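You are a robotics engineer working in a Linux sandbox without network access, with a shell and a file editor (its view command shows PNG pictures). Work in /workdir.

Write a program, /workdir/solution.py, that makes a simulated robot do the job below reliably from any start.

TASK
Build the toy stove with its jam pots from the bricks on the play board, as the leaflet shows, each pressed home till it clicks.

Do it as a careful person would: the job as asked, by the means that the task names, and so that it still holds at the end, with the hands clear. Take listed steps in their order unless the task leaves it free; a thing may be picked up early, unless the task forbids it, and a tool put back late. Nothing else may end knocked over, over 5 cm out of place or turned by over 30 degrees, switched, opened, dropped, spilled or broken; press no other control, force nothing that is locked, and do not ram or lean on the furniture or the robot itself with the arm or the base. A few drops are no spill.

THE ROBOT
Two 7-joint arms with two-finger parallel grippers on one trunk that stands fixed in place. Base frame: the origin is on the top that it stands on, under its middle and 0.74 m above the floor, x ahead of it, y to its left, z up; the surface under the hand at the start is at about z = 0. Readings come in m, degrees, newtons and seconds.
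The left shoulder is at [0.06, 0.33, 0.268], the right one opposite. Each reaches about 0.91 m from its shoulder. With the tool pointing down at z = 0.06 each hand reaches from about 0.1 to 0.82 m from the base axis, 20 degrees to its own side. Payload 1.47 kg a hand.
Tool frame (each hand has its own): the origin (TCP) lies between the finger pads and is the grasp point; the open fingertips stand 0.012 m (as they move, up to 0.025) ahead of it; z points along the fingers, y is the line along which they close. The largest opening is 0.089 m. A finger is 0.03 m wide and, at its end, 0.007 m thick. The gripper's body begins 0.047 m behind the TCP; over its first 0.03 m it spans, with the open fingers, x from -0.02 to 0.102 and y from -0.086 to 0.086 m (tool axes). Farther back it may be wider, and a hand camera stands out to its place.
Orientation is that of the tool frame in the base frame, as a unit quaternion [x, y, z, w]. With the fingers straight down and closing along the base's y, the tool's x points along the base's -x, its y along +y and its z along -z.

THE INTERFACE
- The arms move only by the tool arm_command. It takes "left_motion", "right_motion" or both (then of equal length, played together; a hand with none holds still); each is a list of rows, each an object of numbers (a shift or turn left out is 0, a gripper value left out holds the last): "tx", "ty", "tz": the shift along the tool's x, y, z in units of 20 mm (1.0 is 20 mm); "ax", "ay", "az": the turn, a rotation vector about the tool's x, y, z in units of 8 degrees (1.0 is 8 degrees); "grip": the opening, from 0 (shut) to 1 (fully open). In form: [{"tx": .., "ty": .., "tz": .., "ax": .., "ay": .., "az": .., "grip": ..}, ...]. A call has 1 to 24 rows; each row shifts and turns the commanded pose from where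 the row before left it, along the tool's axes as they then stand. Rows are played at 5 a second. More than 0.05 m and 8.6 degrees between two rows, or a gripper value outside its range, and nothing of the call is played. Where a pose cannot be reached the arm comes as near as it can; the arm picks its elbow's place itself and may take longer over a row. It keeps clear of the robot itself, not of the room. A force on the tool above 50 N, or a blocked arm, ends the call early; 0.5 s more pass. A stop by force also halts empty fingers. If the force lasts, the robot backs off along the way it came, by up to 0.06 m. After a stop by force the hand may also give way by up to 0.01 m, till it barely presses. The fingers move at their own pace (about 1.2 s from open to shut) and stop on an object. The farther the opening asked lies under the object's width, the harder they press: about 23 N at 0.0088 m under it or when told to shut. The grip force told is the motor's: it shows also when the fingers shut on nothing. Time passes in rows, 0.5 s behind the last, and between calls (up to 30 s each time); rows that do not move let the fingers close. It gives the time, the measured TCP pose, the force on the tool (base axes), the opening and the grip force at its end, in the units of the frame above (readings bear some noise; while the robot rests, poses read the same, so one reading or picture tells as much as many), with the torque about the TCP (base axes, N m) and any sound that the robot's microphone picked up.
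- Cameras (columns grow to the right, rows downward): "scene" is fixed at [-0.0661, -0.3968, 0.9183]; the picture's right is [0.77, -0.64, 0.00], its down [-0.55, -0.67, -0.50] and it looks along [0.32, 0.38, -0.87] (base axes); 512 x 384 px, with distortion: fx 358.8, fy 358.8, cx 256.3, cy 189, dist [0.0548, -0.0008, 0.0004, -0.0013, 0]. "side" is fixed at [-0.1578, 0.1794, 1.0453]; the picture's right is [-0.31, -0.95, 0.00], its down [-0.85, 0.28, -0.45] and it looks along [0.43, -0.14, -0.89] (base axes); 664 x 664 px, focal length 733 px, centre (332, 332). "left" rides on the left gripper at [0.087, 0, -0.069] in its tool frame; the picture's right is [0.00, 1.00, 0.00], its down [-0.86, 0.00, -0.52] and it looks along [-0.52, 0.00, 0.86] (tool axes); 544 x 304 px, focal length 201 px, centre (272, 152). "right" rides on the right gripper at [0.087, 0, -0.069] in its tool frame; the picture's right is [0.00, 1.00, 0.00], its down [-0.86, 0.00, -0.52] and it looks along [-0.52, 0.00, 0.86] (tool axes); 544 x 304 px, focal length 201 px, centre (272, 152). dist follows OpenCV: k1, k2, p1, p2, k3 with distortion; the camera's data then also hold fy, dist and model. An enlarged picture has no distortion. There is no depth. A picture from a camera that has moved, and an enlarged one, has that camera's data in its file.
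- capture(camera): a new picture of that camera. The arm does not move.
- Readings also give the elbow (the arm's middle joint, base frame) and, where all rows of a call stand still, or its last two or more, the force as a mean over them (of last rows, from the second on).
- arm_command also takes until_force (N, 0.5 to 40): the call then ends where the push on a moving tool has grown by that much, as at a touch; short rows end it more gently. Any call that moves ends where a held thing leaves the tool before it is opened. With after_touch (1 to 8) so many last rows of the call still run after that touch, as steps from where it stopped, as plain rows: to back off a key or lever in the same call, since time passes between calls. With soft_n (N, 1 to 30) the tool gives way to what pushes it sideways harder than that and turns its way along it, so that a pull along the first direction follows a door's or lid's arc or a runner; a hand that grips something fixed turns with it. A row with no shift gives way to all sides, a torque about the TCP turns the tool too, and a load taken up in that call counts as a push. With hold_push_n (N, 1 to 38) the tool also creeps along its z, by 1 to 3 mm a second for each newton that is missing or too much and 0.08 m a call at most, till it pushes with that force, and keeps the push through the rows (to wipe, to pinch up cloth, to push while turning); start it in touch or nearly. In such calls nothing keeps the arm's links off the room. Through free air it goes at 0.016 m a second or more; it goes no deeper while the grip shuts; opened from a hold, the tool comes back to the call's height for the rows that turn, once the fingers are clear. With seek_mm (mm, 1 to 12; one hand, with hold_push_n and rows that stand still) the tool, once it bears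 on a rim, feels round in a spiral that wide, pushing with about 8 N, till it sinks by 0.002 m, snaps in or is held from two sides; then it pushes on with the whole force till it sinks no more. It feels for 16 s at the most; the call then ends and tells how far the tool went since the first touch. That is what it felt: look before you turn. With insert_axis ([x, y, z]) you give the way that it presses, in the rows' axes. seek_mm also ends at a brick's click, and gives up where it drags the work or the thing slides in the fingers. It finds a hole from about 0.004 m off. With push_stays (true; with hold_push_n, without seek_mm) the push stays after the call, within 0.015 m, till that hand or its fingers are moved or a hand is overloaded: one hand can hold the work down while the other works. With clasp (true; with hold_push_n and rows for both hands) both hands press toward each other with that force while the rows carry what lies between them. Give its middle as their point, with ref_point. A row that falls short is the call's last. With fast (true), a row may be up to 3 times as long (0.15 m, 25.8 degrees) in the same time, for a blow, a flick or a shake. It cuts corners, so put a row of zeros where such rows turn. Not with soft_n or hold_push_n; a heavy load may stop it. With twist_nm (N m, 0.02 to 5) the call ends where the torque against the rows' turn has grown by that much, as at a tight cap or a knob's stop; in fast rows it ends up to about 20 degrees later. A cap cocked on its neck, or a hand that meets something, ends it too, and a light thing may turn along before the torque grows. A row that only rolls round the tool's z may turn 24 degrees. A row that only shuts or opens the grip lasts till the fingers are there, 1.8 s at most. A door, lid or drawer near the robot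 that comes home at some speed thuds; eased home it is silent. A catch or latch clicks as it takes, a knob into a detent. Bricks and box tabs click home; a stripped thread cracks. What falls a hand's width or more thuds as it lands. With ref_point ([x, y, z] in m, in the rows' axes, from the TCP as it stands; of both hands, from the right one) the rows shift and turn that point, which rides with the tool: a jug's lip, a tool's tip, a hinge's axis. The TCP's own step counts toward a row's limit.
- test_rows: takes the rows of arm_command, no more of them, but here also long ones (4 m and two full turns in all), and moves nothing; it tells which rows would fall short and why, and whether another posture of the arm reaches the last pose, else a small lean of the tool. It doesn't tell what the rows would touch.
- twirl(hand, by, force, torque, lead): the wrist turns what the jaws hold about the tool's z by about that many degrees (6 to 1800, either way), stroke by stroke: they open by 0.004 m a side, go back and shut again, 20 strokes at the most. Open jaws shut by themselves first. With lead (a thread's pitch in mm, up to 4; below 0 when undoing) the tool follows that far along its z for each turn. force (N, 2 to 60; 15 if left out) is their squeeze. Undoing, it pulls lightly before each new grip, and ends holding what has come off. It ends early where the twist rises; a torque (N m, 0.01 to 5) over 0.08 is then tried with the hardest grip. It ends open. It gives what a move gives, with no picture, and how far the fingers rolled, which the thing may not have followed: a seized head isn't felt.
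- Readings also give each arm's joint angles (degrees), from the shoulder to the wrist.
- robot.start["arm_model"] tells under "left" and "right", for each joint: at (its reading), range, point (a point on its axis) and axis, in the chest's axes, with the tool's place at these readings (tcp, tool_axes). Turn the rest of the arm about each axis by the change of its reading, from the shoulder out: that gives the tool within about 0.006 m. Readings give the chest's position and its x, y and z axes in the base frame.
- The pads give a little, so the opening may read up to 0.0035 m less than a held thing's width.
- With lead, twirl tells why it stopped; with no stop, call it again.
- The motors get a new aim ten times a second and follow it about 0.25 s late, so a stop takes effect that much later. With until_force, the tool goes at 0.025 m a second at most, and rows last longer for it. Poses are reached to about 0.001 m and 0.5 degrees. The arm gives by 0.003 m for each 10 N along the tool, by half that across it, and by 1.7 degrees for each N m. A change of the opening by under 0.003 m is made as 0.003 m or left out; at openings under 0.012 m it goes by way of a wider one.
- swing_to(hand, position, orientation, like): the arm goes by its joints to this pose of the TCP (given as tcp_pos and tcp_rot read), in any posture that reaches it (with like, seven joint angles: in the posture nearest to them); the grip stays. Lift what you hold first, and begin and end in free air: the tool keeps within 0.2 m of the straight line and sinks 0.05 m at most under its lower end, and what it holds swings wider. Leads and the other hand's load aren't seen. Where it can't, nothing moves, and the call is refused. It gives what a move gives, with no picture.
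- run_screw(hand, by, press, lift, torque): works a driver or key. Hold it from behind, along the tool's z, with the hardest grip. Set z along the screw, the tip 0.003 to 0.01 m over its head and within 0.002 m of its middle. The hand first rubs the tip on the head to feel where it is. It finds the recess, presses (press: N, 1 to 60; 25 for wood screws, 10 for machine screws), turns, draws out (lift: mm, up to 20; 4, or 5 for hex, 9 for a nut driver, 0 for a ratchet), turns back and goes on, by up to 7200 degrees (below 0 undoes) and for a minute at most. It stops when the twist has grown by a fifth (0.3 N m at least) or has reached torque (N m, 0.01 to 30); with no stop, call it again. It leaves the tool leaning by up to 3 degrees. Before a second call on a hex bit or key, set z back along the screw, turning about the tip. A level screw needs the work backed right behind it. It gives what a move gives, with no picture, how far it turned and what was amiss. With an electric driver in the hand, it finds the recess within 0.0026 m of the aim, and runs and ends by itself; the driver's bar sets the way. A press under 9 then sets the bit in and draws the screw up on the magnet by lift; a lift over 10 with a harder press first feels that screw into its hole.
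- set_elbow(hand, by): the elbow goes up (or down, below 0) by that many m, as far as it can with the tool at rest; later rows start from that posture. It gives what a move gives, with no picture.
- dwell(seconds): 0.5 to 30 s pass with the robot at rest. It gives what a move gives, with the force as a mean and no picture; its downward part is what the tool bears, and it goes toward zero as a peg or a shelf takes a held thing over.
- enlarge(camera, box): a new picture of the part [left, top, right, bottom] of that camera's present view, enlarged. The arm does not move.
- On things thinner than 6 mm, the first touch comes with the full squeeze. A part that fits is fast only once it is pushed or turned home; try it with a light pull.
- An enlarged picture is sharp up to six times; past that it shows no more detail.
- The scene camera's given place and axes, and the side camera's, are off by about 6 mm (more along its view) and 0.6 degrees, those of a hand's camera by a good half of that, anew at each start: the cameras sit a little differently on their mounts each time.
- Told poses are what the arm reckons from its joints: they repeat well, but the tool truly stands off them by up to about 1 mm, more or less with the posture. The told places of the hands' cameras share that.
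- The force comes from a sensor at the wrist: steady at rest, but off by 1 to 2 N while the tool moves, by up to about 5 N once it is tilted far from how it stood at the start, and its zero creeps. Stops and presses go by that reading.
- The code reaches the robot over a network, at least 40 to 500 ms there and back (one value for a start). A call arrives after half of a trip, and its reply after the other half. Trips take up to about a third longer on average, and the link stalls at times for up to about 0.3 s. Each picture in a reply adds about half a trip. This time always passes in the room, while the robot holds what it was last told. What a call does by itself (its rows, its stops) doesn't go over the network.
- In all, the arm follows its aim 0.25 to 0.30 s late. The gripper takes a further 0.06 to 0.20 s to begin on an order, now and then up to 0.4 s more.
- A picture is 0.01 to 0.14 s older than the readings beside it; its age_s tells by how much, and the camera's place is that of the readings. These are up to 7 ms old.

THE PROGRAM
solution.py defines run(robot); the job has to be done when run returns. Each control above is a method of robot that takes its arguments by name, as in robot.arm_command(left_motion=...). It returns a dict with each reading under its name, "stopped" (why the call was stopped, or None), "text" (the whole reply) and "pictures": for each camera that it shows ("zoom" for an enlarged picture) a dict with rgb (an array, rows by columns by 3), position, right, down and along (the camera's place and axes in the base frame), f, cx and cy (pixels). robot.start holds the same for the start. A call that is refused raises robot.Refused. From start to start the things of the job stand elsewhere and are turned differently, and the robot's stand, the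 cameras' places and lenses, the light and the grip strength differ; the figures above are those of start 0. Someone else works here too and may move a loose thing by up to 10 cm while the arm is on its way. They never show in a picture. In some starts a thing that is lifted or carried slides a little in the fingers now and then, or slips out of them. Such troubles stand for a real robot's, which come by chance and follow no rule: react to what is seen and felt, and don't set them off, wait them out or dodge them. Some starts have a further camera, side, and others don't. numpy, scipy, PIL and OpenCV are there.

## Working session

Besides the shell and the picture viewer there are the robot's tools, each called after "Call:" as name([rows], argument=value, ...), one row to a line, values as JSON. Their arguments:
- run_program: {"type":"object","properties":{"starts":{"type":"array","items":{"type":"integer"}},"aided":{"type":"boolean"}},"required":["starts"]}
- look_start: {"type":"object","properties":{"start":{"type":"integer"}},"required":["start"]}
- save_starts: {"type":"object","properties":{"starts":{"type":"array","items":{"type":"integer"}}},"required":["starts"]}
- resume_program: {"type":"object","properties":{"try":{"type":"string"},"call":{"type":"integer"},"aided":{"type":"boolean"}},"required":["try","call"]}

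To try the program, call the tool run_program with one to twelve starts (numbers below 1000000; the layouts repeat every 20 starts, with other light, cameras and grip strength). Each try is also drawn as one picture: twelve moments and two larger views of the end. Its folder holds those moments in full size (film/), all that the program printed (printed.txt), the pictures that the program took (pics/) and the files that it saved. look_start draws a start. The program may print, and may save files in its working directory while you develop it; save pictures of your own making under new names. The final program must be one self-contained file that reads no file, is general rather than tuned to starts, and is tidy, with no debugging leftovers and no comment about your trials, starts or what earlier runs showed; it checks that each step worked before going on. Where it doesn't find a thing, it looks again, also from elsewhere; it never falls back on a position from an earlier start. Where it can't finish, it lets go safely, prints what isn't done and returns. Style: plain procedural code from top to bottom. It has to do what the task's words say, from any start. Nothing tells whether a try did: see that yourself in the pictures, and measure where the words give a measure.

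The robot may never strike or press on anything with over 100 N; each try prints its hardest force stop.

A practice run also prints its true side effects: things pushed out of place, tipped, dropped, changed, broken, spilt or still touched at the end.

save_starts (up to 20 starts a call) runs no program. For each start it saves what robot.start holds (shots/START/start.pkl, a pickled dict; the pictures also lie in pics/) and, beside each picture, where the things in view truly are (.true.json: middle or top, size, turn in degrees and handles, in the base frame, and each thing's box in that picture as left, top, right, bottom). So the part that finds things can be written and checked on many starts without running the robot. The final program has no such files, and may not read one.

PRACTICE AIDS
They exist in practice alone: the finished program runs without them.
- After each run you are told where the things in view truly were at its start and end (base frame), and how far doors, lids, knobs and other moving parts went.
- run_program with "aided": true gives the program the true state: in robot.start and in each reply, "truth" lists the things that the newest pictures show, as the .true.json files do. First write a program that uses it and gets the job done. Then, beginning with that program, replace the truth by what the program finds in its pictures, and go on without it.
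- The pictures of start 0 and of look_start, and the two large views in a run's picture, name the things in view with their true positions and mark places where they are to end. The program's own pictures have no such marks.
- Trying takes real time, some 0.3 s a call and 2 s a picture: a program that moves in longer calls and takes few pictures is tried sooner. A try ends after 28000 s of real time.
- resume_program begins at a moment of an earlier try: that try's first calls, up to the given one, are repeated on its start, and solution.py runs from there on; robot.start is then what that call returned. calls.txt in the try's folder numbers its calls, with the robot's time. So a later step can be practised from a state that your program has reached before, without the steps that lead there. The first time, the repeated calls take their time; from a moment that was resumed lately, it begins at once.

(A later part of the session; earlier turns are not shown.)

```bash
cd /workdir; cat src/h_hand.py src/y_run.py
```

```text
# ---------------------------------------------------------------- taking bricks and pressing them home

ON_TOP = 0.0036
HOVER = 0.008
CARRY = 0.13


def holding(job, hand, hold):
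    return -0.006 < width_of(job, hand) - hold["width"] < 0.003


def feel_to(job, hand, poses):
    """Move gently; false if the tool meets something on the way."""
    return move(job, hand, poses, 0.0045, until_force=6)


def back_out(job, hand, distance):
    move(job, hand, [behind(tool_pose(job, hand), distance)])


def pick_up(job, plan):
    """Go over a brick, look at it once more, take it and lift it."""
    hand, brick, hold = plan["hand"], plan["brick"], plan["hold"]
    take_turn(job, hand)
    onward = [plan["tool"], raised(job, plan["tool"], CARRY)]
    if not travel(job, hand, behind(plan["tool"]), hold["width"] + 2 * MARGIN, beyond=onward):
        job["tried"].append((hand, plan["tool"]))
        return False
    seen = look_again(job, hand, brick)
    if seen is None or kind_of(seen) != kind_of(brick):
        job["tried"].append((hand, plan["tool"]))
        return False
    change = inverse(brick["T"]) @ seen["T"]
    log(job, "  again", fmt(change))  #D
    if brick["shape"] == "small round brick" or (SHAPES[brick["shape"]][3] and plan["placing"] is None):
        change = change @ spin("z", -heading(change[:3, 0]))
    if norm(change[:3, 3]) > 0.004 or norm(turn_of(change)) > np.radians(8):
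        return False
    T, tool = seen["T"], brick["T"] @ change @ inverse(hold["H"])
    move(job, hand, [behind(tool, 0.04)])
    feel_to(job, hand, [tool])
    if norm(tool_pose(job, hand)[:3, 3] - tool[:3, 3]) < 0.002:
        hold["H"] = inverse(tool_pose(job, hand)) @ T
        set_width(job, hand, 0)
        if holding(job, hand, hold):
            job["held"][hand] = dict(hold, colour=seen["colour"], light=seen["light"])
            if not over_plate(job, T[:2, 3]) or comes_away(job, hand):
                forget(job, seen)
                move(job, hand, [raised(job, tool_pose(job, hand), tool[2, 3] + 0.03)])
                return True
            del job["held"][hand]
        set_width(job, hand, min(max(width_of(job, hand), hold["width"]) + 2 * MARGIN, OPENING))
    move(job, hand, [behind(tool)])
    still = look_again(job, hand, seen)
    if still and norm(still["T"][:3, 3] - T[:3, 3]) < 0.003:
        job["tried"].append((hand, tool))
    return False


def measure_hold(job, hand, view=None):
    """Find how the brick sits between the fingers, where it may have slid or turned."""
    hold, tool = job["held"][hand], tool_pose(job, hand)
    shape, parts = hold["shape"], alone(hold["shape"])
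    view = view or look(job, hand, middle_of(shape, tool @ hold["H"]), 0.03 + 2 * half_size(shape).max())
    pads = pose((0, 0, tip_reach(hold["width"]) - 0.005))

    def fit(guesses, reach):
        T = search(view, parts, [tool @ H for H in guesses], reach, view["fingers"])[0][1]
        return refine([view], parts, T, view["fingers"], (T, (0.002, 0.002, 0.002, 0.05, 0.05, 0.1)))

    T, quality = fit([hold["H"]], 0.002)
    if quality < 0.6 or norm((inverse(tool) @ T)[:3, 3] - hold["H"][:3, 3]) > 0.0015:
        yaws = (-12, 0, 12) if shape.startswith("round") else (0,)
        slid = [pose((0, 0, down)) @ pads @ spin("y", pitch) @ inverse(pads) @ hold["H"] @ spin("z", yaw)
                for down in (-0.004, 0, 0.004, 0.008) for pitch in range(-30, 31, 6) for yaw in yaws]
        T, quality = max((T, quality), fit(slid, 0.012), key=lambda result: result[1])
    log(job, "  hold", fmt(inverse(hold["H"]) @ inverse(tool) @ T), "q %.2f" % quality, "H", fmt(inverse(tool) @ T))  #D
    if quality > 0.45:
        hold["H"] = inverse(tool) @ T
    return quality > 0.45


def seating_pose(seat, hold, placing):
    """The tool's pose, turned about as planned, that has the held brick on its seat."""
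    turn = heading((placing @ hold["H"])[:3, 0])
    if symmetry(hold["shape"]) >= 90:
        turn -= wrap(turn, symmetry(hold["shape"]))
    return seat @ spin("z", turn) @ inverse(hold["H"])


def away_from_neighbours(job, step):
    """The direction, in the seat's axes, that leads off the bricks which stand close beside it."""
    points, half = seat_obstacles(job, step), half_size(step[1])[:2]
    points = points[(points[:, 2] > STUD_H + 0.001) & (np.abs(points[:, :2]) < half + 0.002).all(1), :2]
    way = -(np.sign(points) * (np.abs(points) > half)).sum(0)
    way = np.sign(way) * (np.abs(way) > 0.5 * np.abs(way).max())
    return np.array([*way, 0])


def outward(job, hand, distance):
    """A level shift away from the hand's shoulder: the way in which the arm bends when it pushes down."""
    offset = wrist_offset(job, hand, tool_pose(job, hand))
    return pose((*(offset * distance / norm(offset)), 0))


def bear_down(job, hand, force, **options):
    down = [float(v) for v in -tool_pose(job, hand)[2, :3]]
    command(job, hand, [{}] * 5, hold_push_n=force, insert_axis=down, **options)


def push_down(job, hand, home, forces, studs=0):
    """Go down till the tool touches, then push with one force after another till a brick has clicked, giving way
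    sideways, and ease off again. home is the tool's height with the brick home. A held brick that stays on top of
    its studs, of which there are so many, feels round for them."""
    def height():
        return tool_pose(job, hand)[2, 3] - home

    clicks, load = job["clicks"], 0
    touched = not move(job, hand, [above(tool_pose(job, hand), -height() - 0.0025)], 0.0013, until_force=4)
    for force in forces:
        if touched and (job["clicks"] <= clicks or load < 16) and height() > -0.0025:
            load = force
            bear_down(job, hand, load, soft_n=1.5)
            stuck = 0 if studs == 1 else 0.0033 if load < 3 * studs else 0.0027
            if studs and job["clicks"] <= clicks and stuck < height() < 0.006:
                studs = 0
                bear_down(job, hand, load, seek_mm=3)
            if height() > ON_TOP:
                break
    while load > 9:
        load = max(load - 9, 9)
        bear_down(job, hand, load, soft_n=1.5)
    if load:
        move(job, hand, [above(outward(job, hand, 0.0022) @ tool_pose(job, hand), 0.0026)])


def comes_away(job, hand):
    """Lift the held brick off the model. If the model isn't seen to stay behind, go back down."""
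    tool = tool_pose(job, hand)
    move(job, hand, [above(tool, 0.012)])
    view = look(job, hand, job["plate"][:3, 3] + (0, 0, 0.02), 0.16)
    plate = fit_plate(job, view, job["plate"], 0.008, heights=(0, 0.006, 0.012), blockers=held_solids(job, hand))
    if plate is not None and plate[2, 3] < BOARD + 0.0025:
        return True
    feel_to(job, hand, [tool])
    return False


def still_suits(job, step, hold, placing):
    """Whether a brick can be pressed home as it now sits between the fingers."""
    tool, boxes = seating_pose(np.eye(4), hold, placing), boxes_round(hold)
    clear = gap_to_points(tool, boxes, seat_obstacles(job, step)) > 0.0008 and lowest_of(tool, boxes) > -0.002
    return clear and tool[2, 2] < -0.9


def reach_seat(job, hand, step, placing):
    """Carry the brick to a place over its seat, from where the model is seen as it stands now."""
    hold = job["held"][hand]
    height = max(model_top(job) + 0.02 - BOARD - seat_of(step)[2, 3], 0.035)
    for _ in range(3):
        goal = seating_pose(job["plate"] @ seat_of(step), hold, placing)
        if strain(job, hand, goal) == np.inf or not travel(job, hand, above(goal, height), load=hold, beyond=[goal]):
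            job["tried"].append((hand, goal))
            return False
        if not (holding(job, hand, hold) and measure_hold(job, hand) and find_plate(job, hand)):
            return False
        goal = seating_pose(job["plate"] @ seat_of(step), hold, placing)
        if norm((above(goal, height) - tool_pose(job, hand))[:3, 3]) < 0.02:
            return still_suits(job, step, hold, placing)
    return False


def aim_at_seat(job, hand, step, placing, trusting):
    """Lower the held brick to just over its studs and see both in one view: gives the seat's pose, or None.
    If trusting, the last sight of the model will do where this view shows too little of it."""
    hold, seat = job["held"][hand], seat_of(step)
    offset = pose(0.002 * away_from_neighbours(job, step) + (0, 0, HOVER))
    goal = seating_pose(job["plate"] @ seat @ offset, hold, placing)
    move(job, hand, [above(goal, max(tool_pose(job, hand)[2, 3] - goal[2, 3] - 0.004, 0))])
    if not feel_to(job, hand, [goal]) or not holding(job, hand, hold):
        return None
    view = look(job, hand, (job["plate"] @ seat)[:3, 3], 0.11)
    measure_hold(job, hand, view)
    plate = fit_plate(job, view, job["plate"], 0.005, blockers=held_solids(job, hand))
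    if plate is None:
        return job["plate"] @ seat if trusting else None
    return plate @ seat


def has_clicked(job):
    """Whether the brick that is now being built in has clicked, and nothing has come loose."""
    return job["clicks"] >= len(job["model"])


def on_its_studs(job, hand, step):
    """Whether the held brick is seen to have gone onto its studs, where they are now. The fingers hide too much of
    the smallest brick to tell."""
    view = look(job, hand, (job["plate"] @ seat_of(step))[:3, 3], 0.11)
    measure_hold(job, hand, view)
    plate = fit_plate(job, view, job["plate"], 0.006, blockers=held_solids(job, hand))
    if plate is not None:
        job["plate"] = level_pose(plate, BOARD)
    off = inverse(job["plate"] @ seat_of(step)) @ tool_pose(job, hand) @ job["held"][hand]["H"]
    log(job, "  sits", fmt(off))  #D
    return off[2, 3] < ON_TOP and norm(off[:2, 3]) < 0.004 and tilt_of(off) < 8 and SHAPES[step[1]][0] > 1


def press_on(job, hand, step, placing, seat):
    """Press the held brick onto its studs. True once it is on them, whether or not it has clicked."""
    hold = job["held"][hand]
    goal = outward(job, hand, -0.00025) @ seating_pose(seat, hold, placing)
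    log(job, "  hover", fmt(inverse(seat) @ tool_pose(job, hand) @ hold["H"]))  #D
    if norm((goal - tool_pose(job, hand))[:2, 3]) > 0.005 or tool_pose(job, hand)[2, 3] < goal[2, 3] + 0.004:
        return False
    over, away = above(goal, 0.0054), seat[:3, :3] @ away_from_neighbours(job, step)
    move(job, hand, [over])
    for _ in range(2):
        if norm((goal - tool_pose(job, hand))[:2, 3]) > 0.00055:
            move(job, hand, [pose(0.0016 * away) @ over if away.any() else above(over, 0.0016)])
            move(job, hand, [over])
    log(job, "  before", fmt(inverse(goal @ hold["H"]) @ tool_pose(job, hand) @ hold["H"]))  #D
    push_down(job, hand, goal[2, 3], (13, 18, 22, 26), len(stud_places(step[1])))
    log(job, "  after", has_clicked(job), fmt(inverse(goal @ hold["H"]) @ tool_pose(job, hand) @ hold["H"]))  #D
    if has_clicked(job):
        return True
    return holding(job, hand, hold) and (on_its_studs(job, hand, step) or not comes_away(job, hand))


def let_go(job, hand):
    hold = job["held"].pop(hand)
    set_width(job, hand, hold["width"] + 2 * MARGIN)
    return hold


def viewpoints(job, hand, shape, T):
    """Poses over a brick at the model from which the hand's camera sees it, the best first."""
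    place, options = pushed_out(job, hand, np.array([*T[:2, 3], model_top(job) + 0.06])), []
    for yaw in range(0, 360, 30):
        tool = downward(place, yaw)
        options.append((effort(job, hand, tool) + 10 * share_hidden(job, shape, T, eye_of(job, hand, tool)), tool))
    return [tool for _, tool in by_cost(options)]


def stands_proud(job, hand, step):
    """By how much a step's brick stands above its seat; None if it isn't there."""
    shape, seat = step[1], seat_of(step)
    view = look(job, hand, middle_of(shape, job["plate"] @ seat), 0.12)
    plate = fit_plate(job, view, job["plate"], 0.006, blockers=solids_of(shape, job["plate"] @ seat))
    if plate is None:
        return None
    job["plate"] = level_pose(plate, BOARD)
    blockers = view["fingers"] + [body_solid(part, plate @ P) for part, P in job["model"]]
    T = search(view, alone(shape), [above(plate @ seat, lift) for lift in (0, 0.002)], 0.001, blockers)[0][1]
    T, quality = refine([view], alone(shape), T, blockers, (plate @ seat, (0.00005, 0.00005, 0.004, 0.03, 0.03, 0.01)))
    log(job, "  proud", fmt(inverse(plate @ seat) @ T), "q %.2f" % quality)  #D
    foot = half_size(shape) * [(1, 1, 0), (1, -1, 0), (-1, 1, 0), (-1, -1, 0)]
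    if quality < 0.5 or share_hidden(job, shape, job["plate"] @ seat, view["T"][:3, 3]) > 0.5:
        return None
    return apply(inverse(plate @ seat) @ T, foot)[:, 2].max()


def pressing_pose(job, hand, step):
    """Where the shut fingertips bear on the middle of a step's brick, as nearly as its neighbours let them."""
    seat, obstacles, options = job["plate"] @ seat_of(step), seat_obstacles(job, step), []
    top = SHAPES[step[1]][2] + STUD_H
    obstacles = obstacles[(np.abs(obstacles) > (*half_size(step[1])[:2] + PLAY, top + PLAY)).any(1)]
    for yaw, offset in product(range(0, 360, 15), (0, -0.004, 0.004, -0.008, 0.008)):
        tool = downward((0, 0, top + tip_reach(0)), yaw) @ pose((offset, 0, 0))
        turn = norm(turn_of(inverse(tool_pose(job, hand)) @ seat @ tool))
        options.append((effort(job, hand, seat @ tool) + turn + 200 * abs(offset), {"tool": tool}))
    best = cheapest(options, lambda option: shortfall(
        gap_to_points(above(option["tool"], -0.001), gripper_boxes(0, 0), obstacles), 0.001, 0.004))
    return best and seat @ best["tool"]


def press_with_tips(job, hand, step):
    """Press a brick that sits on its studs with the shut fingertips."""
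    tool = pressing_pose(job, hand, step)
    if tool is not None and travel(job, hand, above(tool, 0.03), 0.04):
        set_width(job, hand, 0)
        if feel_to(job, hand, [above(tool, 0.006)]):
            push_down(job, hand, tool[2, 3], (16, 22, 27, 32, 38))
        move(job, hand, [above(tool, 0.04)])
        set_width(job, hand, 0.05)


def inspect(job, hand, step):
    """By how much a step's brick stands above its seat, seen from here or from elsewhere; None if it isn't there."""
    proud = stands_proud(job, hand, step)
    for tool in viewpoints(job, hand, step[1], job["plate"] @ seat_of(step))[:3]:
        if proud is None and travel(job, hand, tool, 0.07) and find_plate(job, hand):
            proud = stands_proud(job, hand, step)
    return proud


def press_home(job, hand, step):
    """See that the brick on a step's seat is home, and press it till it is. If it isn't, it counts as loose."""
    proud = inspect(job, hand, step)
    for _ in range(3):
        if proud is not None and (proud > 0.0012 or not has_clicked(job)):
            press_with_tips(job, hand, step)
            proud = inspect(job, hand, step)
    if has_clicked(job) if proud is None else proud < 0.0012:
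        return True
    T = above(job["plate"] @ seat_of(step), proud or STUD_H)
    look_again(job, hand, {"colour": step[0], "shape": step[1], "T": T})
    return False


def make_fast(job):
    """If a brick of the model was heard to come loose, press on one after another till it clicks again."""
    built, hand = STEPS[:len(job["model"]) - 1], job["busy"]
    for step in reversed(built):
        if job["clicks"] < len(built) and pressing_pose(job, hand, step) is not None and find_plate(job, hand):
            log(job, "MAKE FAST", step)  #D
            press_with_tips(job, hand, step)
    job["clicks"] = len(built)


def fit_on(job, hand, step, placing):
    """Build the held brick in."""
    for attempt in range(4):
        if not reach_seat(job, hand, step, placing):
            break
        seat = aim_at_seat(job, hand, step, placing, attempt > 0)
        if seat is not None and press_on(job, hand, step, placing, seat):
            let_go(job, hand)
            move(job, hand, [above(tool_pose(job, hand), 0.05)])
            return press_home(job, hand, step)
    return False


def set_down(job, hand, tool):
    """Go toward this pose till the held brick touches, let go of it and see how it lies."""
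    if feel_to(job, hand, [above(tool, 0.002)]):
        move(job, hand, [above(tool, -0.002)], 0.0013, until_force=3)
    hold = job["held"][hand]
    T = settled(hold["shape"], tool_pose(job, hand) @ hold["H"])
    job["used"].append(T[:2, 3])
    let_go(job, hand)
    back_out(job, hand, 0.06)
    look_again(job, hand, dict(hold, T=T))


def put_down(job, hand, step, holds):
    """Set the held brick down on a free spot: on one that suits the step, or else where the hand parks."""
    hold = job["held"][hand]
    move(job, hand, [raised(job, tool_pose(job, hand), CARRY)])
    for _ in range(6):
        if not holding(job, hand, hold):
            return
        measure_hold(job, hand)
        plan = resting_plan(job, hand, hold, step, holds if step[:2] == kind_of(hold) else ())
        if plan is None:
            break
        job["tried"].append((hand, plan["tool"]))
        if travel(job, hand, above(plan["tool"], 0.025), load=hold, beyond=[plan["tool"]]) and holding(job, hand, hold):
            job["tried"].pop()
            before = hold["H"]
            measure_hold(job, hand)
            return set_down(job, hand, plan["tool"] @ before @ inverse(hold["H"]))
        if tool_pose(job, hand)[2, 3] < 0.12:
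            back_out(job, hand, 0.04)
    travel(job, hand, job["parking"][hand], load=hold)
    set_down(job, hand, above(tool_pose(job, hand), -tool_pose(job, hand)[2, 3]))


def shove(job, brick):
    """Shove a brick that can't be taken, if that can be done. Either way it is then looked for anew."""
    for _ in range(4):
        plan = shove_plan(job, brick)
        log(job, "SHOVE", kind_of(brick), plan and (plan["hand"], np.round(plan["ahead"], 3), fmt(plan["way"][1]), plan["cost"]))  #D
        if plan is None:
            break
        hand, way = plan["hand"], plan["way"]
        take_turn(job, hand)
        if travel(job, hand, way[0], 0.03, beyond=way[1:]):
            set_width(job, hand, 0)
            feel_to(job, hand, way[1:])
            move(job, hand, [above(tool_pose(job, hand), 0.06)])
            set_width(job, hand, OPENING)
            break
        job["tried"].append((hand, way[1]))
    job["last seen"] = brick["T"][:3, 3]
    forget(job, brick)


# ---------------------------------------------------------------- the job


def new_job(robot):
    """All that is known about the robot, the room and the work."""
    start, grid = robot.start, CELLS.shape[:2]
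    job = {
        "robot": robot,
        "read": start,                            # the latest readings
        "shoulder": {},                           # by hand: the place of its shoulder on the table
        "shoulder height": start["chest position"][2],
        "roll sense": {},                         # by hand: the sense in which its last joint counts
        "parking": {},                            # by hand: where it waits
        "mount": {},                              # by hand: its camera's pose in the tool's axes, as told
        "correction": {},                         # by hand: how its camera really sits against that
        "lens": {},
        "tones": {},                              # by hand: how its camera shows the board and the table
        "plate": spin("z", -90),                  # the base plate's pose, with its long side across at first
        "centre": np.array([0.28, 0.0]),          # the middle of the work
        "board": np.zeros(grid, bool),            # cells seen to belong to the play board
        "cleared": np.zeros(grid, bool),          # cells seen bare in the present search
        "slant of seen": np.full(grid, np.inf),   # for each cell, the least slant of a view that took it in
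        "slant of bare": np.full(grid, np.inf),   # and of one that showed it bare
        "model": [("base plate", np.eye(4))],     # the shapes built in, with their poses on the plate
        "loose": [],                              # the bricks found lying about
        "held": {},                               # by hand: its hold
        "busy": None,                             # the hand that worked last
        "clicks": 0,
        "given up": 0,                            # how many bricks the last search didn't find
        "last seen": None,                        # where a lost brick was
        "tried": [],                              # hands and poses that failed in this step
        "used": [],                               # places where a brick was set down in this step
    }
    for hand in HANDS:
        arm, view = start["arm_model"][hand], make_view(start["pictures"][hand])
        job["shoulder"][hand] = np.add(arm["point"][0], start["chest position"])[:2]
        job["roll sense"][hand] = -np.sign(np.dot(arm["axis"][6], arm["tool_axes"][2]))
        job["mount"][hand] = inverse(tool_pose(job, hand)) @ view["T"]
        job["lens"][hand] = {key: view[key] for key in ("f", "centre", "size")}
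        job["correction"][hand] = np.eye(4)
    update_room(job)
    return job


def stand_aside(job, hand):
    side = HANDS[hand]
    goal = parking_pose(job, hand, side * (PARKED + max(side * job["centre"][1], 0)))
    return arrived(job, hand, goal) or sweep(job, hand, goal)


def look_behind(job, hand):
    """A thing that stands at this side hides the ground on its near side from the lookouts: look from there, too."""
    side, lens = HANDS[hand], pose((-job["mount"][hand][0, 3], 0, 0))
    options = []
    for x, yaw in product((0, 0.02, 0.04), range(0, 106, 15)):
        tool = downward((*job["centre"] + (x - 0.085, 0.42 * side), LOOKOUT), side * yaw) @ lens
        options.append((strain(job, hand, tool, 0.005) + 100 * x + abs(yaw - 90) / 60, tool))
    if cell_value(job["room"], job["centre"] + (0, 0.5 * side)) < 0.03:
        if any(sweep(job, hand, tool) for _, tool in by_cost(options)[:3]):
            glance(job, hand)


def get_ready(job):
    """With each hand in turn: find the base plate, calibrate the camera on it, and look over that side."""
    for hand, side in HANDS.items():
        for shift, yaw in ((0.03, 90), (-0.08, 0), (0.15, 90), (0.03, 0), (-0.2, 90)):
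            stand_aside(job, other_hand(hand))
            place = np.array([0.29, job["centre"][1] + side * shift, LOOKOUT])
            sweep(job, hand, downward(pushed_out(job, hand, place), side * yaw), OPENING)
            if spot_plate(job, hand):
                job["centre"] = job["plate"][:2, 3]
                stand_aside(job, other_hand(hand))
                if calibrate(job, hand):
                    break
        else:
            return False
        for distance in (0.03, 0.25, 0.5):
            place = np.array([0.31, job["centre"][1] + side * distance, LOOKOUT])
            if sweep(job, hand, downward(pushed_out(job, hand, place), side * 90)):
                glance(job, hand)
        look_behind(job, hand)
        job["busy"] = hand
    for hand, side in HANDS.items():
        job["parking"][hand] = in_the_open(job, hand, parking_pose(job, hand, job["centre"][1] + side * PARKED))
    return True


def bricks_for(job, step):
    return [brick for brick in job["loose"] if kind_of(brick) == step[:2]]


def in_the_way(job, step, bricks):
    """The other loose bricks that lie close to these or to the step's seat."""
    places = [brick["T"][:2, 3] for brick in bricks] + [(job["plate"] @ seat_of(step))[:2, 3]]
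    return [brick for brick in job["loose"]
            if kind_of(brick) != step[:2] and norm(places - brick["T"][:2, 3]).min() < 0.08]


def choose_plan(job, step, holds, bearable):
    """Take a brick straight to its seat; failing that, or if that costs more than is bearable, move it to a better
    place; failing that move what hinders it."""
    bricks = bricks_for(job, step)
    plan = direct_plan(job, step, bricks, holds)
    if holds and (plan is None or plan["cost"] > bearable):
        relay = relay_plan(job, bricks)
        if plan is None or (relay and relay["cost"] + plan["seating cost"] - 2 < plan["cost"]):
            plan = relay
    return plan or relay_plan(job, in_the_way(job, step, bricks))


def find_bricks(job, step):
    """Look for the bricks that have got lost. If the step's own stays missing, doubt what is known: first about the
    bricks of its shape, then about all."""
    if len(missing(job)) > job["given up"]:
        job["cleared"][:] = False
        hunt(job, lambda: len(missing(job)) <= job["given up"])
    for doubted in ([step[1]], SHAPES):
        if not bricks_for(job, step):
            job["cleared"][:] = False
            job["loose"] = [brick for brick in job["loose"] if brick["shape"] not in doubted and brick["merit"] > SURE]
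            if hunt(job, lambda: bricks_for(job, step)):
                hunt(job, lambda: len(missing(job)) <= job["given up"])
    job["given up"] = len(missing(job))
    return bricks_for(job, step)


def build_step(job, step):
    job["tried"], job["used"], bearable = [], [], 7.5
    for _ in range(20):
        if not find_bricks(job, step):
            return False
        holds = seat_holds(job, step, bricks_for(job, step))
        plan = choose_plan(job, step, holds, bearable)
        if plan is None:
            log(job, "no plan")  #D
            job["tried"], seat = [], job["plate"] @ seat_of(step)
            stuck = bricks_for(job, step) if holds else job["loose"]
            shove(job, min(stuck, key=lambda brick: norm((brick["T"] - seat)[:3, 3])))
            continue
        hand = plan["hand"]
        log(job, "plan", hand, "direct" if plan["placing"] is not None else "RELAY", plan["brick"]["colour"], "cost %.2f" % plan["cost"], "tool", fmt(plan["tool"]), "H", fmt(plan["hold"]["H"]))  #D
        if not pick_up(job, plan):
            off = inverse(job["plate"] @ seat_of(step)) @ plan["brick"]["T"]
            if norm(off[:3, 3]) < 0.006 and tilt_of(off) < 8 and press_home(job, hand, step):
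                return True
            continue
        bearable += 3
        if plan["placing"] is not None and fit_on(job, hand, step, plan["placing"]):
            return True
        if hand in job["held"]:
            put_down(job, hand, step, holds)
        if hand in job["held"]:
            log(job, "LOST")  #D
            print("Slipped out of the fingers:", *kind_of(job["held"].pop(hand)))
            job["last seen"] = tool_pose(job, hand)[:3, 3]
            move(job, hand, [raised(job, tool_pose(job, hand), 0.15)])
    return False


def build(job):
    if not get_ready(job):
        print("The base plate was not found.")
        return
    hunt(job, lambda: not missing(job))
    job["given up"] = len(missing(job))
    log(job, "MISSING", missing(job), len(job["loose"]))  #D
    pickle.dump({k: v for k, v in job.items() if k != "robot"}, open("job.pkl", "wb"))  #D
    for step in STEPS:
        log(job, "STEP", len(job["model"]), step)  #D
        pickle.dump({k: v for k, v in job.items() if k != "robot"}, open("job%02d.pkl" % len(job["model"]), "wb"))  #D
        if not build_step(job, step):
            return
        job["model"].append((step[1], seat_of(step)))
        make_fast(job)


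def run(robot):
    job = new_job(robot)
    try:
        build(job)
    except robot.Refused as refusal:
        print("The robot refused a call:", refusal)
    for hand in list(job["held"]):
        put_down(job, hand, STEPS[len(job["model"]) - 1], ())
    for hand in HANDS:
        park(job, hand)
    print(len(job["model"]) - 1, "of", len(STEPS), "bricks are built in.")
    for kind in kinds_left(job):
        print("Not built in:", *kind)
```

```bash
cd /workdir; grep -nE "BRING|plan |  hold|  again|look_again|LOST" runs/041_start101/log.txt | cut -c1-190 | head -120
```

```text
3: 702.6 BRING ('red', 'round plate') -1
4: 702.6 BRING ('red', 'round plate') 1
5: 702.6 plan right cost 39.77 tool [391.8  67.5  32.8] [-179.2  -60.    59. ] H [-7.2 -0.  19.6] [-56.3 -25.7  73.9]
10: 709.5   again [-0.4  0.2 -0. ] [-0.1 -0.1 -0.8]
17: 717.5   hold [-0.3 -1.   1.1] [1.  1.3 1.6] q 0.84 H [-6.8 -0.2 19.5] [-55.1 -24.9  74.2]
21: 725.8   hold [-0.3 -0.1  0. ] [-0.8 -0.   1.3] q 0.84 H [-6.8 -0.5 19.5] [-56.3 -23.9  75.1]
30: 732.0 plan right cost 40.23 tool [347.  -57.2  36.2] [179.8  36.2 -64.2] H [ 4.   0.  21.2] [-32.2  17.1 -65. ]
35: 742.1   again [-0.2 -1.2  0. ] [0.  0.1 2.2]
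42: 750.0   hold [ 0.  -0.9 -0.3] [-0.1 -0.4 -0.9] q 0.81 H [ 3.6 -0.6 22.4] [-31.7  17.4 -63.6]
46: 759.1   hold [  0.2   1.5 -12.4] [-11.9  12.5   8.2] q 0.45 H [-2.4 -0.1 11.5] [-44.4  32.3 -63.2]
54: 763.4 plan left cost 8.08 tool [438.3 136.7  37.3] [179.3  14.8  60.9] H [-12.1  -0.   19.1] [-102.     4.9  -91. ]
63: 776.8   again [0.3 0.  0.4] [ 0.2  0.  23.6]
70: 804.8   hold [-0.   1.1 -0.3] [-0.1  0.2 -5.2] q 0.88 H [-11.7  -0.3  19. ] [-103.5   22.9  -95.6]
75: 811.7   hold [-0.5  0.2  0.2] [-0.3 -0.1  0. ] q 0.88 H [-11.5   0.3  19. ] [-103.7   22.9  -95.5]
82: 817.8 BRING ('red', 'round plate') -1
83: 817.8 plan left cost 41.74 tool [431.2  43.2  32.7] [-180.   -60.   -96.4] H [-16.4   0.   25. ] [-123.7   25.7 -106.1]
89: 821.8   again [-0.1 -0.1  0. ] [0.  0.  0.1]
96: 829.6   hold [ 0.   0.1 -0.1] [-0.8 -1.2 -0.2] q 0.86 H [-16.5   0.6  23.7] [-124.    26.1 -105.3]
102: 838.6   hold [ 0.9 -0.6 -0.8] [ 0.5  0.3 -0.2] q 0.84 H [-17.1  -0.6  24.1] [-123.5   25.7 -105.4]
111: 844.7 BRING ('red', 'round plate') 1
112: 844.7 plan left cost 39.71 tool [420.8  61.   32.7] [179.2 -60.4 -56.8] H [-7.2  0.  19.6] [-40.9  48.6 130.9]
117: 872.6   again [-0.  -0.6  0.1] [-0.6 -0.1 -3.9]
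124: 880.5   hold [ 0.1 -0.4  0.6] [ 1.1 -1.1  1.9] q 0.89 H [-8.3  0.4 20.8] [-40.5  46.5 129.8]
128: 888.2   hold [-0.5  0.7 -0.3] [-1.2  1.4  1. ] q 0.87 H [-8.1 -0.5 20.7] [-41.9  48.2 129.6]
137: 894.4 plan right cost 39.81 tool [414.8  91.3  32.8] [179.7 -59.8  59.4] H [-7.2 -0.  19.6] [-56.3 -25.7  73.9]
146: 912.4   again [ 0.4  0.7 -0.1] [ 0.6 -0.3 -2.1]
153: 920.3   hold [-0.3 -1.1  0.5] [1.1 0.2 2.5] q 0.86 H [-7.9 -0.  20.7] [-55.2 -25.1  73.9]
158: 930.2   hold [-0.6 -0.1 -0.4] [-0.4 -0.3  0.7] q 0.85 H [-7.6 -0.6 20.3] [-55.9 -24.7  74.6]
165: 935.7 plan right cost 7.87 tool [334.3 -52.2  37.4] [177.5  14.5  89.5] H [-12.1  -0.   19. ] [-103.2  -24.4  -84.5]
170: 935.7 plan left cost 11.37 tool [334.3 -52.2  37.4] [177.5  14.5  89.5] H [-12.1  -0.   19. ] [-103.2  -24.4  -84.5]
178: 947.2   again [ 0.8  0.3 -2.5] [ 0.9 -0.4 -0.8]
185: 955.2   hold [-0.6 -0.4  0.1] [-0.7  0.5 -0.4] q 0.86 H [-12.2  -0.2  19.5] [-103.7  -26.1  -84.6]
191: 965.9   hold [-0.7 -0.8 -0. ] [ 0.1 -0.7  0.2] q 0.86 H [-12.1   0.8  19.8] [-103.8  -25.7  -84. ]
198: 972.1 BRING ('red', 'round plate') -1
199: 972.1 plan left cost 41.74 tool [429.8  43.2  32.7] [-180.   -60.   -86.1] H [-16.4   0.   25. ] [-123.7  -25.7  -73.9]
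205: 976.0   again [-0.  -0.1  0. ] [ 0.  0. -0.]
212: 983.5   hold [ 0.3 -0.1  0.4] [0.4 0.4 0.4] q 0.87 H [-16.5   0.5  24.2] [-123.1  -25.6  -74.6]
217: 990.8   hold [ 0.7  0.7 -0.9] [-1.2  1.1 -0.6] q 0.85 H [-17.4  -0.5  24.4] [-124.   -26.7  -75.3]
224: 997.0 plan left cost 8.13 tool [430.4  16.8  37.9] [178.1  11.8 -91.9] H [-4.3  0.  17.4] [-76.2 -29.3  83.2]
231:1006.6   again [-0.  -0.   1.2] [-0.8  0.8  0.3]
238:1014.1   hold [-0.3  1.5  0.3] [ 1.1 -0.   9.3] q 0.85 H [-5.7  0.2 16.4] [-76.1 -20.   85.8]
242:1019.2   hold [ 0.9 -0.6  0.4] [ 0.  -0.9  2.1] q 0.86 H [-5.9  0.8 17.4] [-76.5 -18.2  87.3]
251:1025.3 BRING ('red', 'round plate') 1
252:1025.3 plan left cost 39.71 tool [427.  140.4  33. ] [-179.2  -59.3  -75.3] H [-7.2 -0.  19.6] [  56.3   25.7 -106.1]
257:1035.8   again [-0.2  0.2  0.1] [ -0.3  -0.5 -14.4]
264:1043.9   hold [ 1.1 -2.1  1. ] [ -3.7  -4.6 -11.8] q 0.91 H [-9.4  0.4 18. ] [  37.2   42.7 -131.4]
268:1047.6   hold [-0.   0.  -0.2] [-0.2 -0.  -0.3] q 0.91 H [-9.2  0.4 17.9] [  36.8   42.9 -131.7]
275:1053.6 plan left cost 39.71 tool [429.3  42.2  32.8] [179.9 -59.8 -86.9] H [-7.2 -0.  19.6] [  40.9   48.6 -130.9]
280:1056.8   again [-0.2 -0.1 -0. ] [-0.2  0.2 11.5]
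287:1064.7   hold [-0.5  0.1  0.4] [-2.5 -2.2  0.9] q 0.88 H [-7.6  0.6 20.5] [  45.6   38.2 -121.1]
292:1072.9   hold [1.1 0.6 1.6] [ -1.6  -1.9 -11.7] q 0.86 H [-9.2 -0.6 21.1] [  34.8   44.5 -134.5]
300:1079.2 plan left cost 39.71 tool [431.2 117.2  32.7] [-179.7  -60.2  -91. ] H [-7.2 -0.  19.6] [  56.3   25.7 -106.1]
306:1094.3   again [-0.  -0.3 -0.1] [  0.6   0.5 -14.6]
313:1102.2   hold [-0.9  0.2  1.3] [-2.8 -2.7  0.6] q 0.88 H [-7.5  0.4 20.5] [  47.2   35.2 -118.3]
317:1109.1   hold [0.4 0.  0.7] [-1.6 -2.   0.3] q 0.89 H [-8.2  0.1 20.7] [  44.7   33.7 -119.9]
326:1115.3 plan left cost 39.71 tool [433.  282.6  32.7] [-179.7  -59.9  -60.4] H [-7.2 -0.  19.6] [-56.3 -25.7  73.9]
332:1140.5   again [ 0.1  0.3 -0.2] [ 0.5 -0.5 -2.8]
339:1148.2   hold [1.1 0.1 0.3] [0.6 1.  2.3] q 0.87 H [-7.3  0.5 19.8] [-55.  -25.4  72.5]
344:1157.0   hold [-0.1 -0.3 -0.5] [-0.7  0.6  0.8] q 0.86 H [-6.8  0.2 19.7] [-55.7 -24.4  72.4]
351:1163.2 plan left cost 8.04 tool [372.8 293.8  37.9] [-177.9   11.6   61.9] H [-12.1   0.   19. ] [-103.8  -29.3  -83.2]
358:1172.5   again [0.1 0.1 0.9] [ 0.8 -0.2 -0.3]
365:1180.4   hold [-0.8  0.9 -0.3] [2.7 2.  1.4] q 0.85 H [-12.1  -0.3  18.3] [-100.1  -28.6  -85.7]
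370:1187.6   hold [-1.4  1.1 -0.1] [4.  1.9 0.8] q 0.89 H [-12.4   0.4  16.7] [-95.  -28.1 -87.9]
377:1195.3 BRING ('red', 'round plate') -1
378:1195.3 plan right cost 41.86 tool [418.7 -40.7  32.7] [180.  -60.   32.1] H [-16.4   0.   25. ] [123.7 -25.7  73.9]
387:1207.8   again [-0.2 -0.2  0. ] [ 0.   0.  -0.4]
394:1215.3   hold [-0.5  0.8 -0.5] [ 0.1  0.8 -0.4] q 0.80 H [-16.6  -0.6  25.3] [123.1 -25.6  75. ]
399:1223.0   hold [-0.1  0.   0.1] [0.1 0.2 0.5] q 0.80 H [-16.5  -0.7  25.2] [123.2 -26.1  74.9]
406:1228.9 plan right cost 7.78 tool [430.6   9.   37.9] [-177.9   11.8   90.6] H [-4.3 -0.  17.4] [ 76.2 -29.3 -83.2]
411:1228.9 plan left cost 8.09 tool [430.6   9.   37.9] [-177.9   11.8   90.6] H [-4.3 -0.  17.4] [ 76.2 -29.3 -83.2]
420:1241.6   again [ 0.5 -0.3  3.3] [ 0.2 -0.2  0.2]
427:1249.2   hold [-0.2 -1.2  1.4] [-1.   0.2 -6.4] q 0.87 H [-5.8 -0.4 16.3] [ 75.9 -23.3 -84.6]
433:1259.9   hold [-0.7  0.8 -0.3] [ 0.5  1.1 -1.3] q 0.84 H [-5.5  0.5 16.7] [ 76.  -21.8 -83.8]
440:1265.9 BRING ('red', 'round plate') 1
441:1265.9 plan left cost 40.76 tool [427.1 133.6  35.5] [-176.7  -48.3  -84.5] H [-9.9  0.  21.2] [ 56.3 -25.7 -73.9]
446:1269.4   again [-0.6 -3.6  1.1] [4.2 2.  3.6]
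453:1277.4   hold [ 0.8 -0.7 -3.4] [-4.9  2.7 -1.5] q 0.95 H [-7.   0.2 20.5] [ 49.6 -25.8 -70. ]
458:1287.3   hold [ 0.6 -0.4  0.8] [-0.9  0.2 -0.6] q 0.94 H [-7.7 -0.6 20.9] [ 48.8 -25.2 -70.2]
467:1293.9 plan right cost 39.81 tool [435.3  94.4  32.7] [179.9 -59.8  69.9] H [-7.2  0.  19.6] [ 40.9 -48.6 -49.1]
476:1311.9   again [ 0.2  0.  -0.1] [0.5 0.4 2.8]
482:1315.0 plan left cost 39.92 tool [444.6 119.6  32.9] [ 179.3  -59.7 -108.7] H [-7.2  0.  19.6] [-40.9  48.6 130.9]
491:1327.0   again [-0.2 -0.4  0. ] [-0.5 -0.3 -1.1]
498:1334.7   hold [ 0.1 -0.4  0.2] [1.9 0.2 3. ] q 0.88 H [-6.7  0.  19.5] [-37.3  49.8 133.1]
502:1340.7   hold [ 0.4 -0.   0. ] [ 0.4 -1.8 -1.6] q 0.87 H [-6.9  0.2 19.2] [-37.   47.4 132.9]
511:1347.1 plan left cost 39.84 tool [446.4 282.2  32.7] [-179.6  -59.9  -95.2] H [-7.2 -0.  19.6] [  56.3   25.7 -106.1]
517:1361.2   again [-0.1 -0.4 -0.2] [-0.1  0.8 -0.8]
524:1369.0   hold [ 0.1 -0.1  0.1] [-1.5 -1.9 -0. ] q 0.87 H [-7.2  0.3 19.2] [  54.    25.2 -108.6]
529:1376.8   hold [0.3 0.4 0.7] [-2.6 -1.3  0.6] q 0.88 H [-7.6 -0.2 19.8] [  51.1   24.  -109.3]
538:1382.8 plan left cost 39.71 tool [367.9 316.4  32.7] [-179.9  -59.9  -62.2] H [-7.2 -0.  19.6] [-56.3 -25.7  73.9]
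544:1409.1   again [ 0.   0.1 -0.2] [ 0.6 -0.6 -2.2]
551:1417.2   hold [0.9 0.3 0.1] [0.3 1.5 1.4] q 0.92 H [-7.1  0.7 20.1] [-55.3 -25.6  72.2]
557:1427.8   hold [-1.4 -0.7  0.2] [-1.1 -0.9  0.7] q 0.87 H [-7.3 -0.9 20.1] [-56.9 -25.5  73.5]
564:1435.1 plan left cost 8.67 tool [461.4  15.   37.8] [-177.7   12.1  -87.1] H [-12.1   0.   19. ] [-103.8  -29.3  -83.2]
570:1443.2   again [ 0.1  0.1 -0.7] [ 0.   0.4 -0.3]
577:1451.1   hold [-0.3  1.4 -0.3] [-0.5 -0.4  8.5] q 0.86 H [-13.3   0.5  17.8] [-103.6  -21.2  -84.8]
581:1456.3   hold [-0.   0.1  0.3] [ 0.4  0.1 -0.2] q 0.86 H [-13.    0.5  17.6] [-103.2  -21.4  -84.9]
```

```bash
cd /workdir; cat src/z_dev.py; sed -n 1,80p src/c_room.py
```

```text
import re, pickle, time, os  #D
np.set_printoptions(suppress=True, linewidth=200)  #D
def fmt(T): return '%s %s' % (np.round(T[:3, 3] * 1000, 1), np.round(Rotation.from_matrix(T[:3, :3]).as_euler('xyz', degrees=True), 1))  #D
def log(job, *a):  #D
    with open('log.txt', 'a') as f: print('%6.1f' % job['read']['t'], *a, file=f)  #D
def trace(job, h, n, options):  #D
    r = job['read']; std = ('t:', 'left_', 'right_', 'chest')  #D
    extra = [l[:130] for l in r['text'].split('\n') if not l.startswith(std) and 'joints allow' not in l]  #D
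    y, lean = yaw_and_lean(tool_pose(job, h))  #D
    log(job, '    >', h[0], n, options or '', np.round(np.array(r[h + '_tcp_pos']) * 1000, 1), 'yaw %.1f lean %.1f' % (y, np.degrees(norm(lean))), 'F', r[h + '_contact_force'], 'w %.1f %.0f' % (r[h + '_gripper_width'] * 1000, r[h + '_grasp_force']), np.round(r[h + '_joint angles']).astype(int), *extra)  #D
def keep(job, view):  #D
    job['pictures'] = job.get('pictures', 0) + 1  #D
    os.makedirs('views', exist_ok=True)  #D
    data = {k: view[k] for k in ('T', 'told', 'f', 'centre', 'fingers', 'hand')}; data['rgb'] = np.uint8(view['rgb'])  #D
    data['job'] = {k: job[k] for k in ('plate', 'model', 'loose', 'tones', 'shoulder', 'correction', 'read') if k in job}  #D
    pickle.dump(data, open('views/%03d.pkl' % job['pictures'], 'wb'))  #D
    log(job, '    picture', job['pictures'], view['hand'], 'zoom %.1f' % (view['f'] / 201))  #D
_run = run  #D
def run(robot):  #D
    import traceback  #D
    try: _run(robot)  #D
    except Exception: open('log.txt', 'a').write(traceback.format_exc()); print('CRASH')  #D
DEV_DROPS = []  #D
_rng, _dropped, _reach_seat = np.random.default_rng(5), [], reach_seat  #D
def reach_seat(job, hand, step, placing):  #D
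    n = STEPS.index(step) + 1  #D
    if _dropped.count(n) < DEV_DROPS.count(n):  #D
        hold = job["held"][hand]  #D
        goal = seating_pose(job["plate"] @ seat_of(step), hold, placing)  #D
        for _ in range(5):  #D
            way = _rng.uniform(0, 6.28); far = _rng.uniform(0, 0.05); lean = _rng.uniform(0, 0.5); a = _rng.uniform(0, 6.28)  #D
            at = np.array([goal[0, 3] + far * np.cos(way), goal[1, 3] + far * np.sin(way), model_top(job) + _rng.uniform(0.055, 0.1)])  #D
            at = pose(at, (lean * np.cos(a), lean * np.sin(a), 0)) @ pose(turn=turn_of(goal))  #D
            if strain(job, hand, at) < 3 and travel(job, hand, at, load=hold):  #D
                _dropped.append(n); log(job, "DROP at", fmt(at))  #D
                set_width(job, hand, hold["width"] + 0.02); command(job, hand, [{}] * 3); set_width(job, hand, 0)  #D
                return False  #D
    return _reach_seat(job, hand, step, placing)  #D
DEV_MISS = {}  #D
_missed, _press_on = [], press_on  #D
def press_on(job, hand, step, placing, seat):  #D
    n = STEPS.index(step) + 1  #D
    if n in DEV_MISS and n not in _missed:  #D
        _missed.append(n); way = _rng.uniform(0, 6.28); d = DEV_MISS[n] * 0.001 * np.array([np.cos(way), np.sin(way), 0])  #D
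        if d @ away_from_neighbours(job, step) < 0: d = -d  #D
        seat = seat @ pose(d); log(job, "MISS by", np.round(d * 1000, 1))  #D
    return _press_on(job, hand, step, placing, seat)  #D


# ---------------------------------------------------------------- the gripper and the room round it

HANDS = {"left": 1, "right": -1}
OPENING = 0.0889
FINGER = ((0.0, 0.018, 0.007), (0.018, 0.039, 0.0115), (0.039, 0.053, 0.017), (0.053, 0.08, 0.041))
FINGER_HALF = 0.015
HOUSING = (((-0.021, 0, -0.08), (0.0315, 0.05, -0.045)), ((-0.045, 0, -0.295), (0.045, 0.045, -0.077)),
           ((-0.06, 0, -0.13), (-0.035, 0.025, -0.078)), ((0.04, 0, -0.13), (0.112, 0.02, -0.074)),
           ((0.072, 0, -0.08), (0.101, 0.02, -0.062)))
LEAFLET_LEAN = 0.3
CELL = 0.004
CORNER = np.array([-0.05, -0.9])
CELLS = CORNER + CELL * np.dstack(np.mgrid[:225, :470])


def tip_reach(width):
    """How far the fingertips stand ahead of the TCP at this opening."""
    return np.sqrt(0.055 ** 2 - (width / 2 - 0.009) ** 2) - 0.03


def gripper_boxes(closed, opened):
    """Low and high corners, in the tool's axes, of what the gripper's +y half sweeps between two openings."""
    tip = tip_reach(closed)
    fingers = [((-FINGER_HALF, closed / 2, tip - end), (FINGER_HALF, opened / 2 + thick, tip - begin))
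               for begin, end, thick in FINGER]
    return np.array(fingers + list(HOUSING))


def finger_solids(tool, width):
    boxes = gripper_boxes(width, width)[:len(FINGER)]
    return [(tool @ pose((low + high) / 2 * (1, side, 1)), (high - low) / 2 + 0.0006, False)
            for low, high in boxes for side in (1, -1)]


@lru_cache
def surface_points(shape, studs=True):
    """Points all over a brick, 2 to 3 mm apart."""
    points = []
    for T, half, is_round in solids_of(shape, np.eye(4))[:None if studs else 1]:
        lattice = np.stack(np.meshgrid(*[np.linspace(-1, 1, int(2 * h / 0.0028) + 2) for h in half]), -1).reshape(-1, 3)
        lattice = lattice[np.abs(lattice).max(1) == 1]
        if is_round:
            lattice[:, :2] /= np.maximum(norm(lattice[:, :2]), 1)[:, None]
        points.append(apply(T, lattice * half))
    return np.vstack(points)


def built_parts(job):
    return [(shape, job["plate"] @ seat) for shape, seat in job["model"]]


def model_top(job):
    return max(T[2, 3] + SHAPES[shape][2] for shape, T in built_parts(job)) + STUD_H


def over_plate(job, places):
    return (np.abs((places - job["plate"][:2, 3]) @ job["plate"][:2, :2]) < half_size("base plate")[:2]).all(-1)


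def model_solids(job):
    return [body_solid(shape, T) for shape, T in built_parts(job)]


def share_hidden(job, shape, T, eye):
    """How much of a brick the model hides from eye."""
    return hidden(apply(T, visible_edges(alone(shape), T, eye, (), 0.003)[:, :3]), eye, model_solids(job)).mean()


def all_parts(job, skip=()):
    return built_parts(job) + [(brick["shape"], brick["T"]) for brick in job["loose"]
                               if not any(brick is other for other in skip)]


def obstacle_points(job, near, skip=()):
    """Points on the model and on the loose bricks near a place."""
    return np.vstack([np.zeros((0, 3))] + [apply(T, surface_points(shape)) for shape, T in all_parts(job, skip)
                                           if norm(T[:2, 3] - near[:2]) < 0.2])
```

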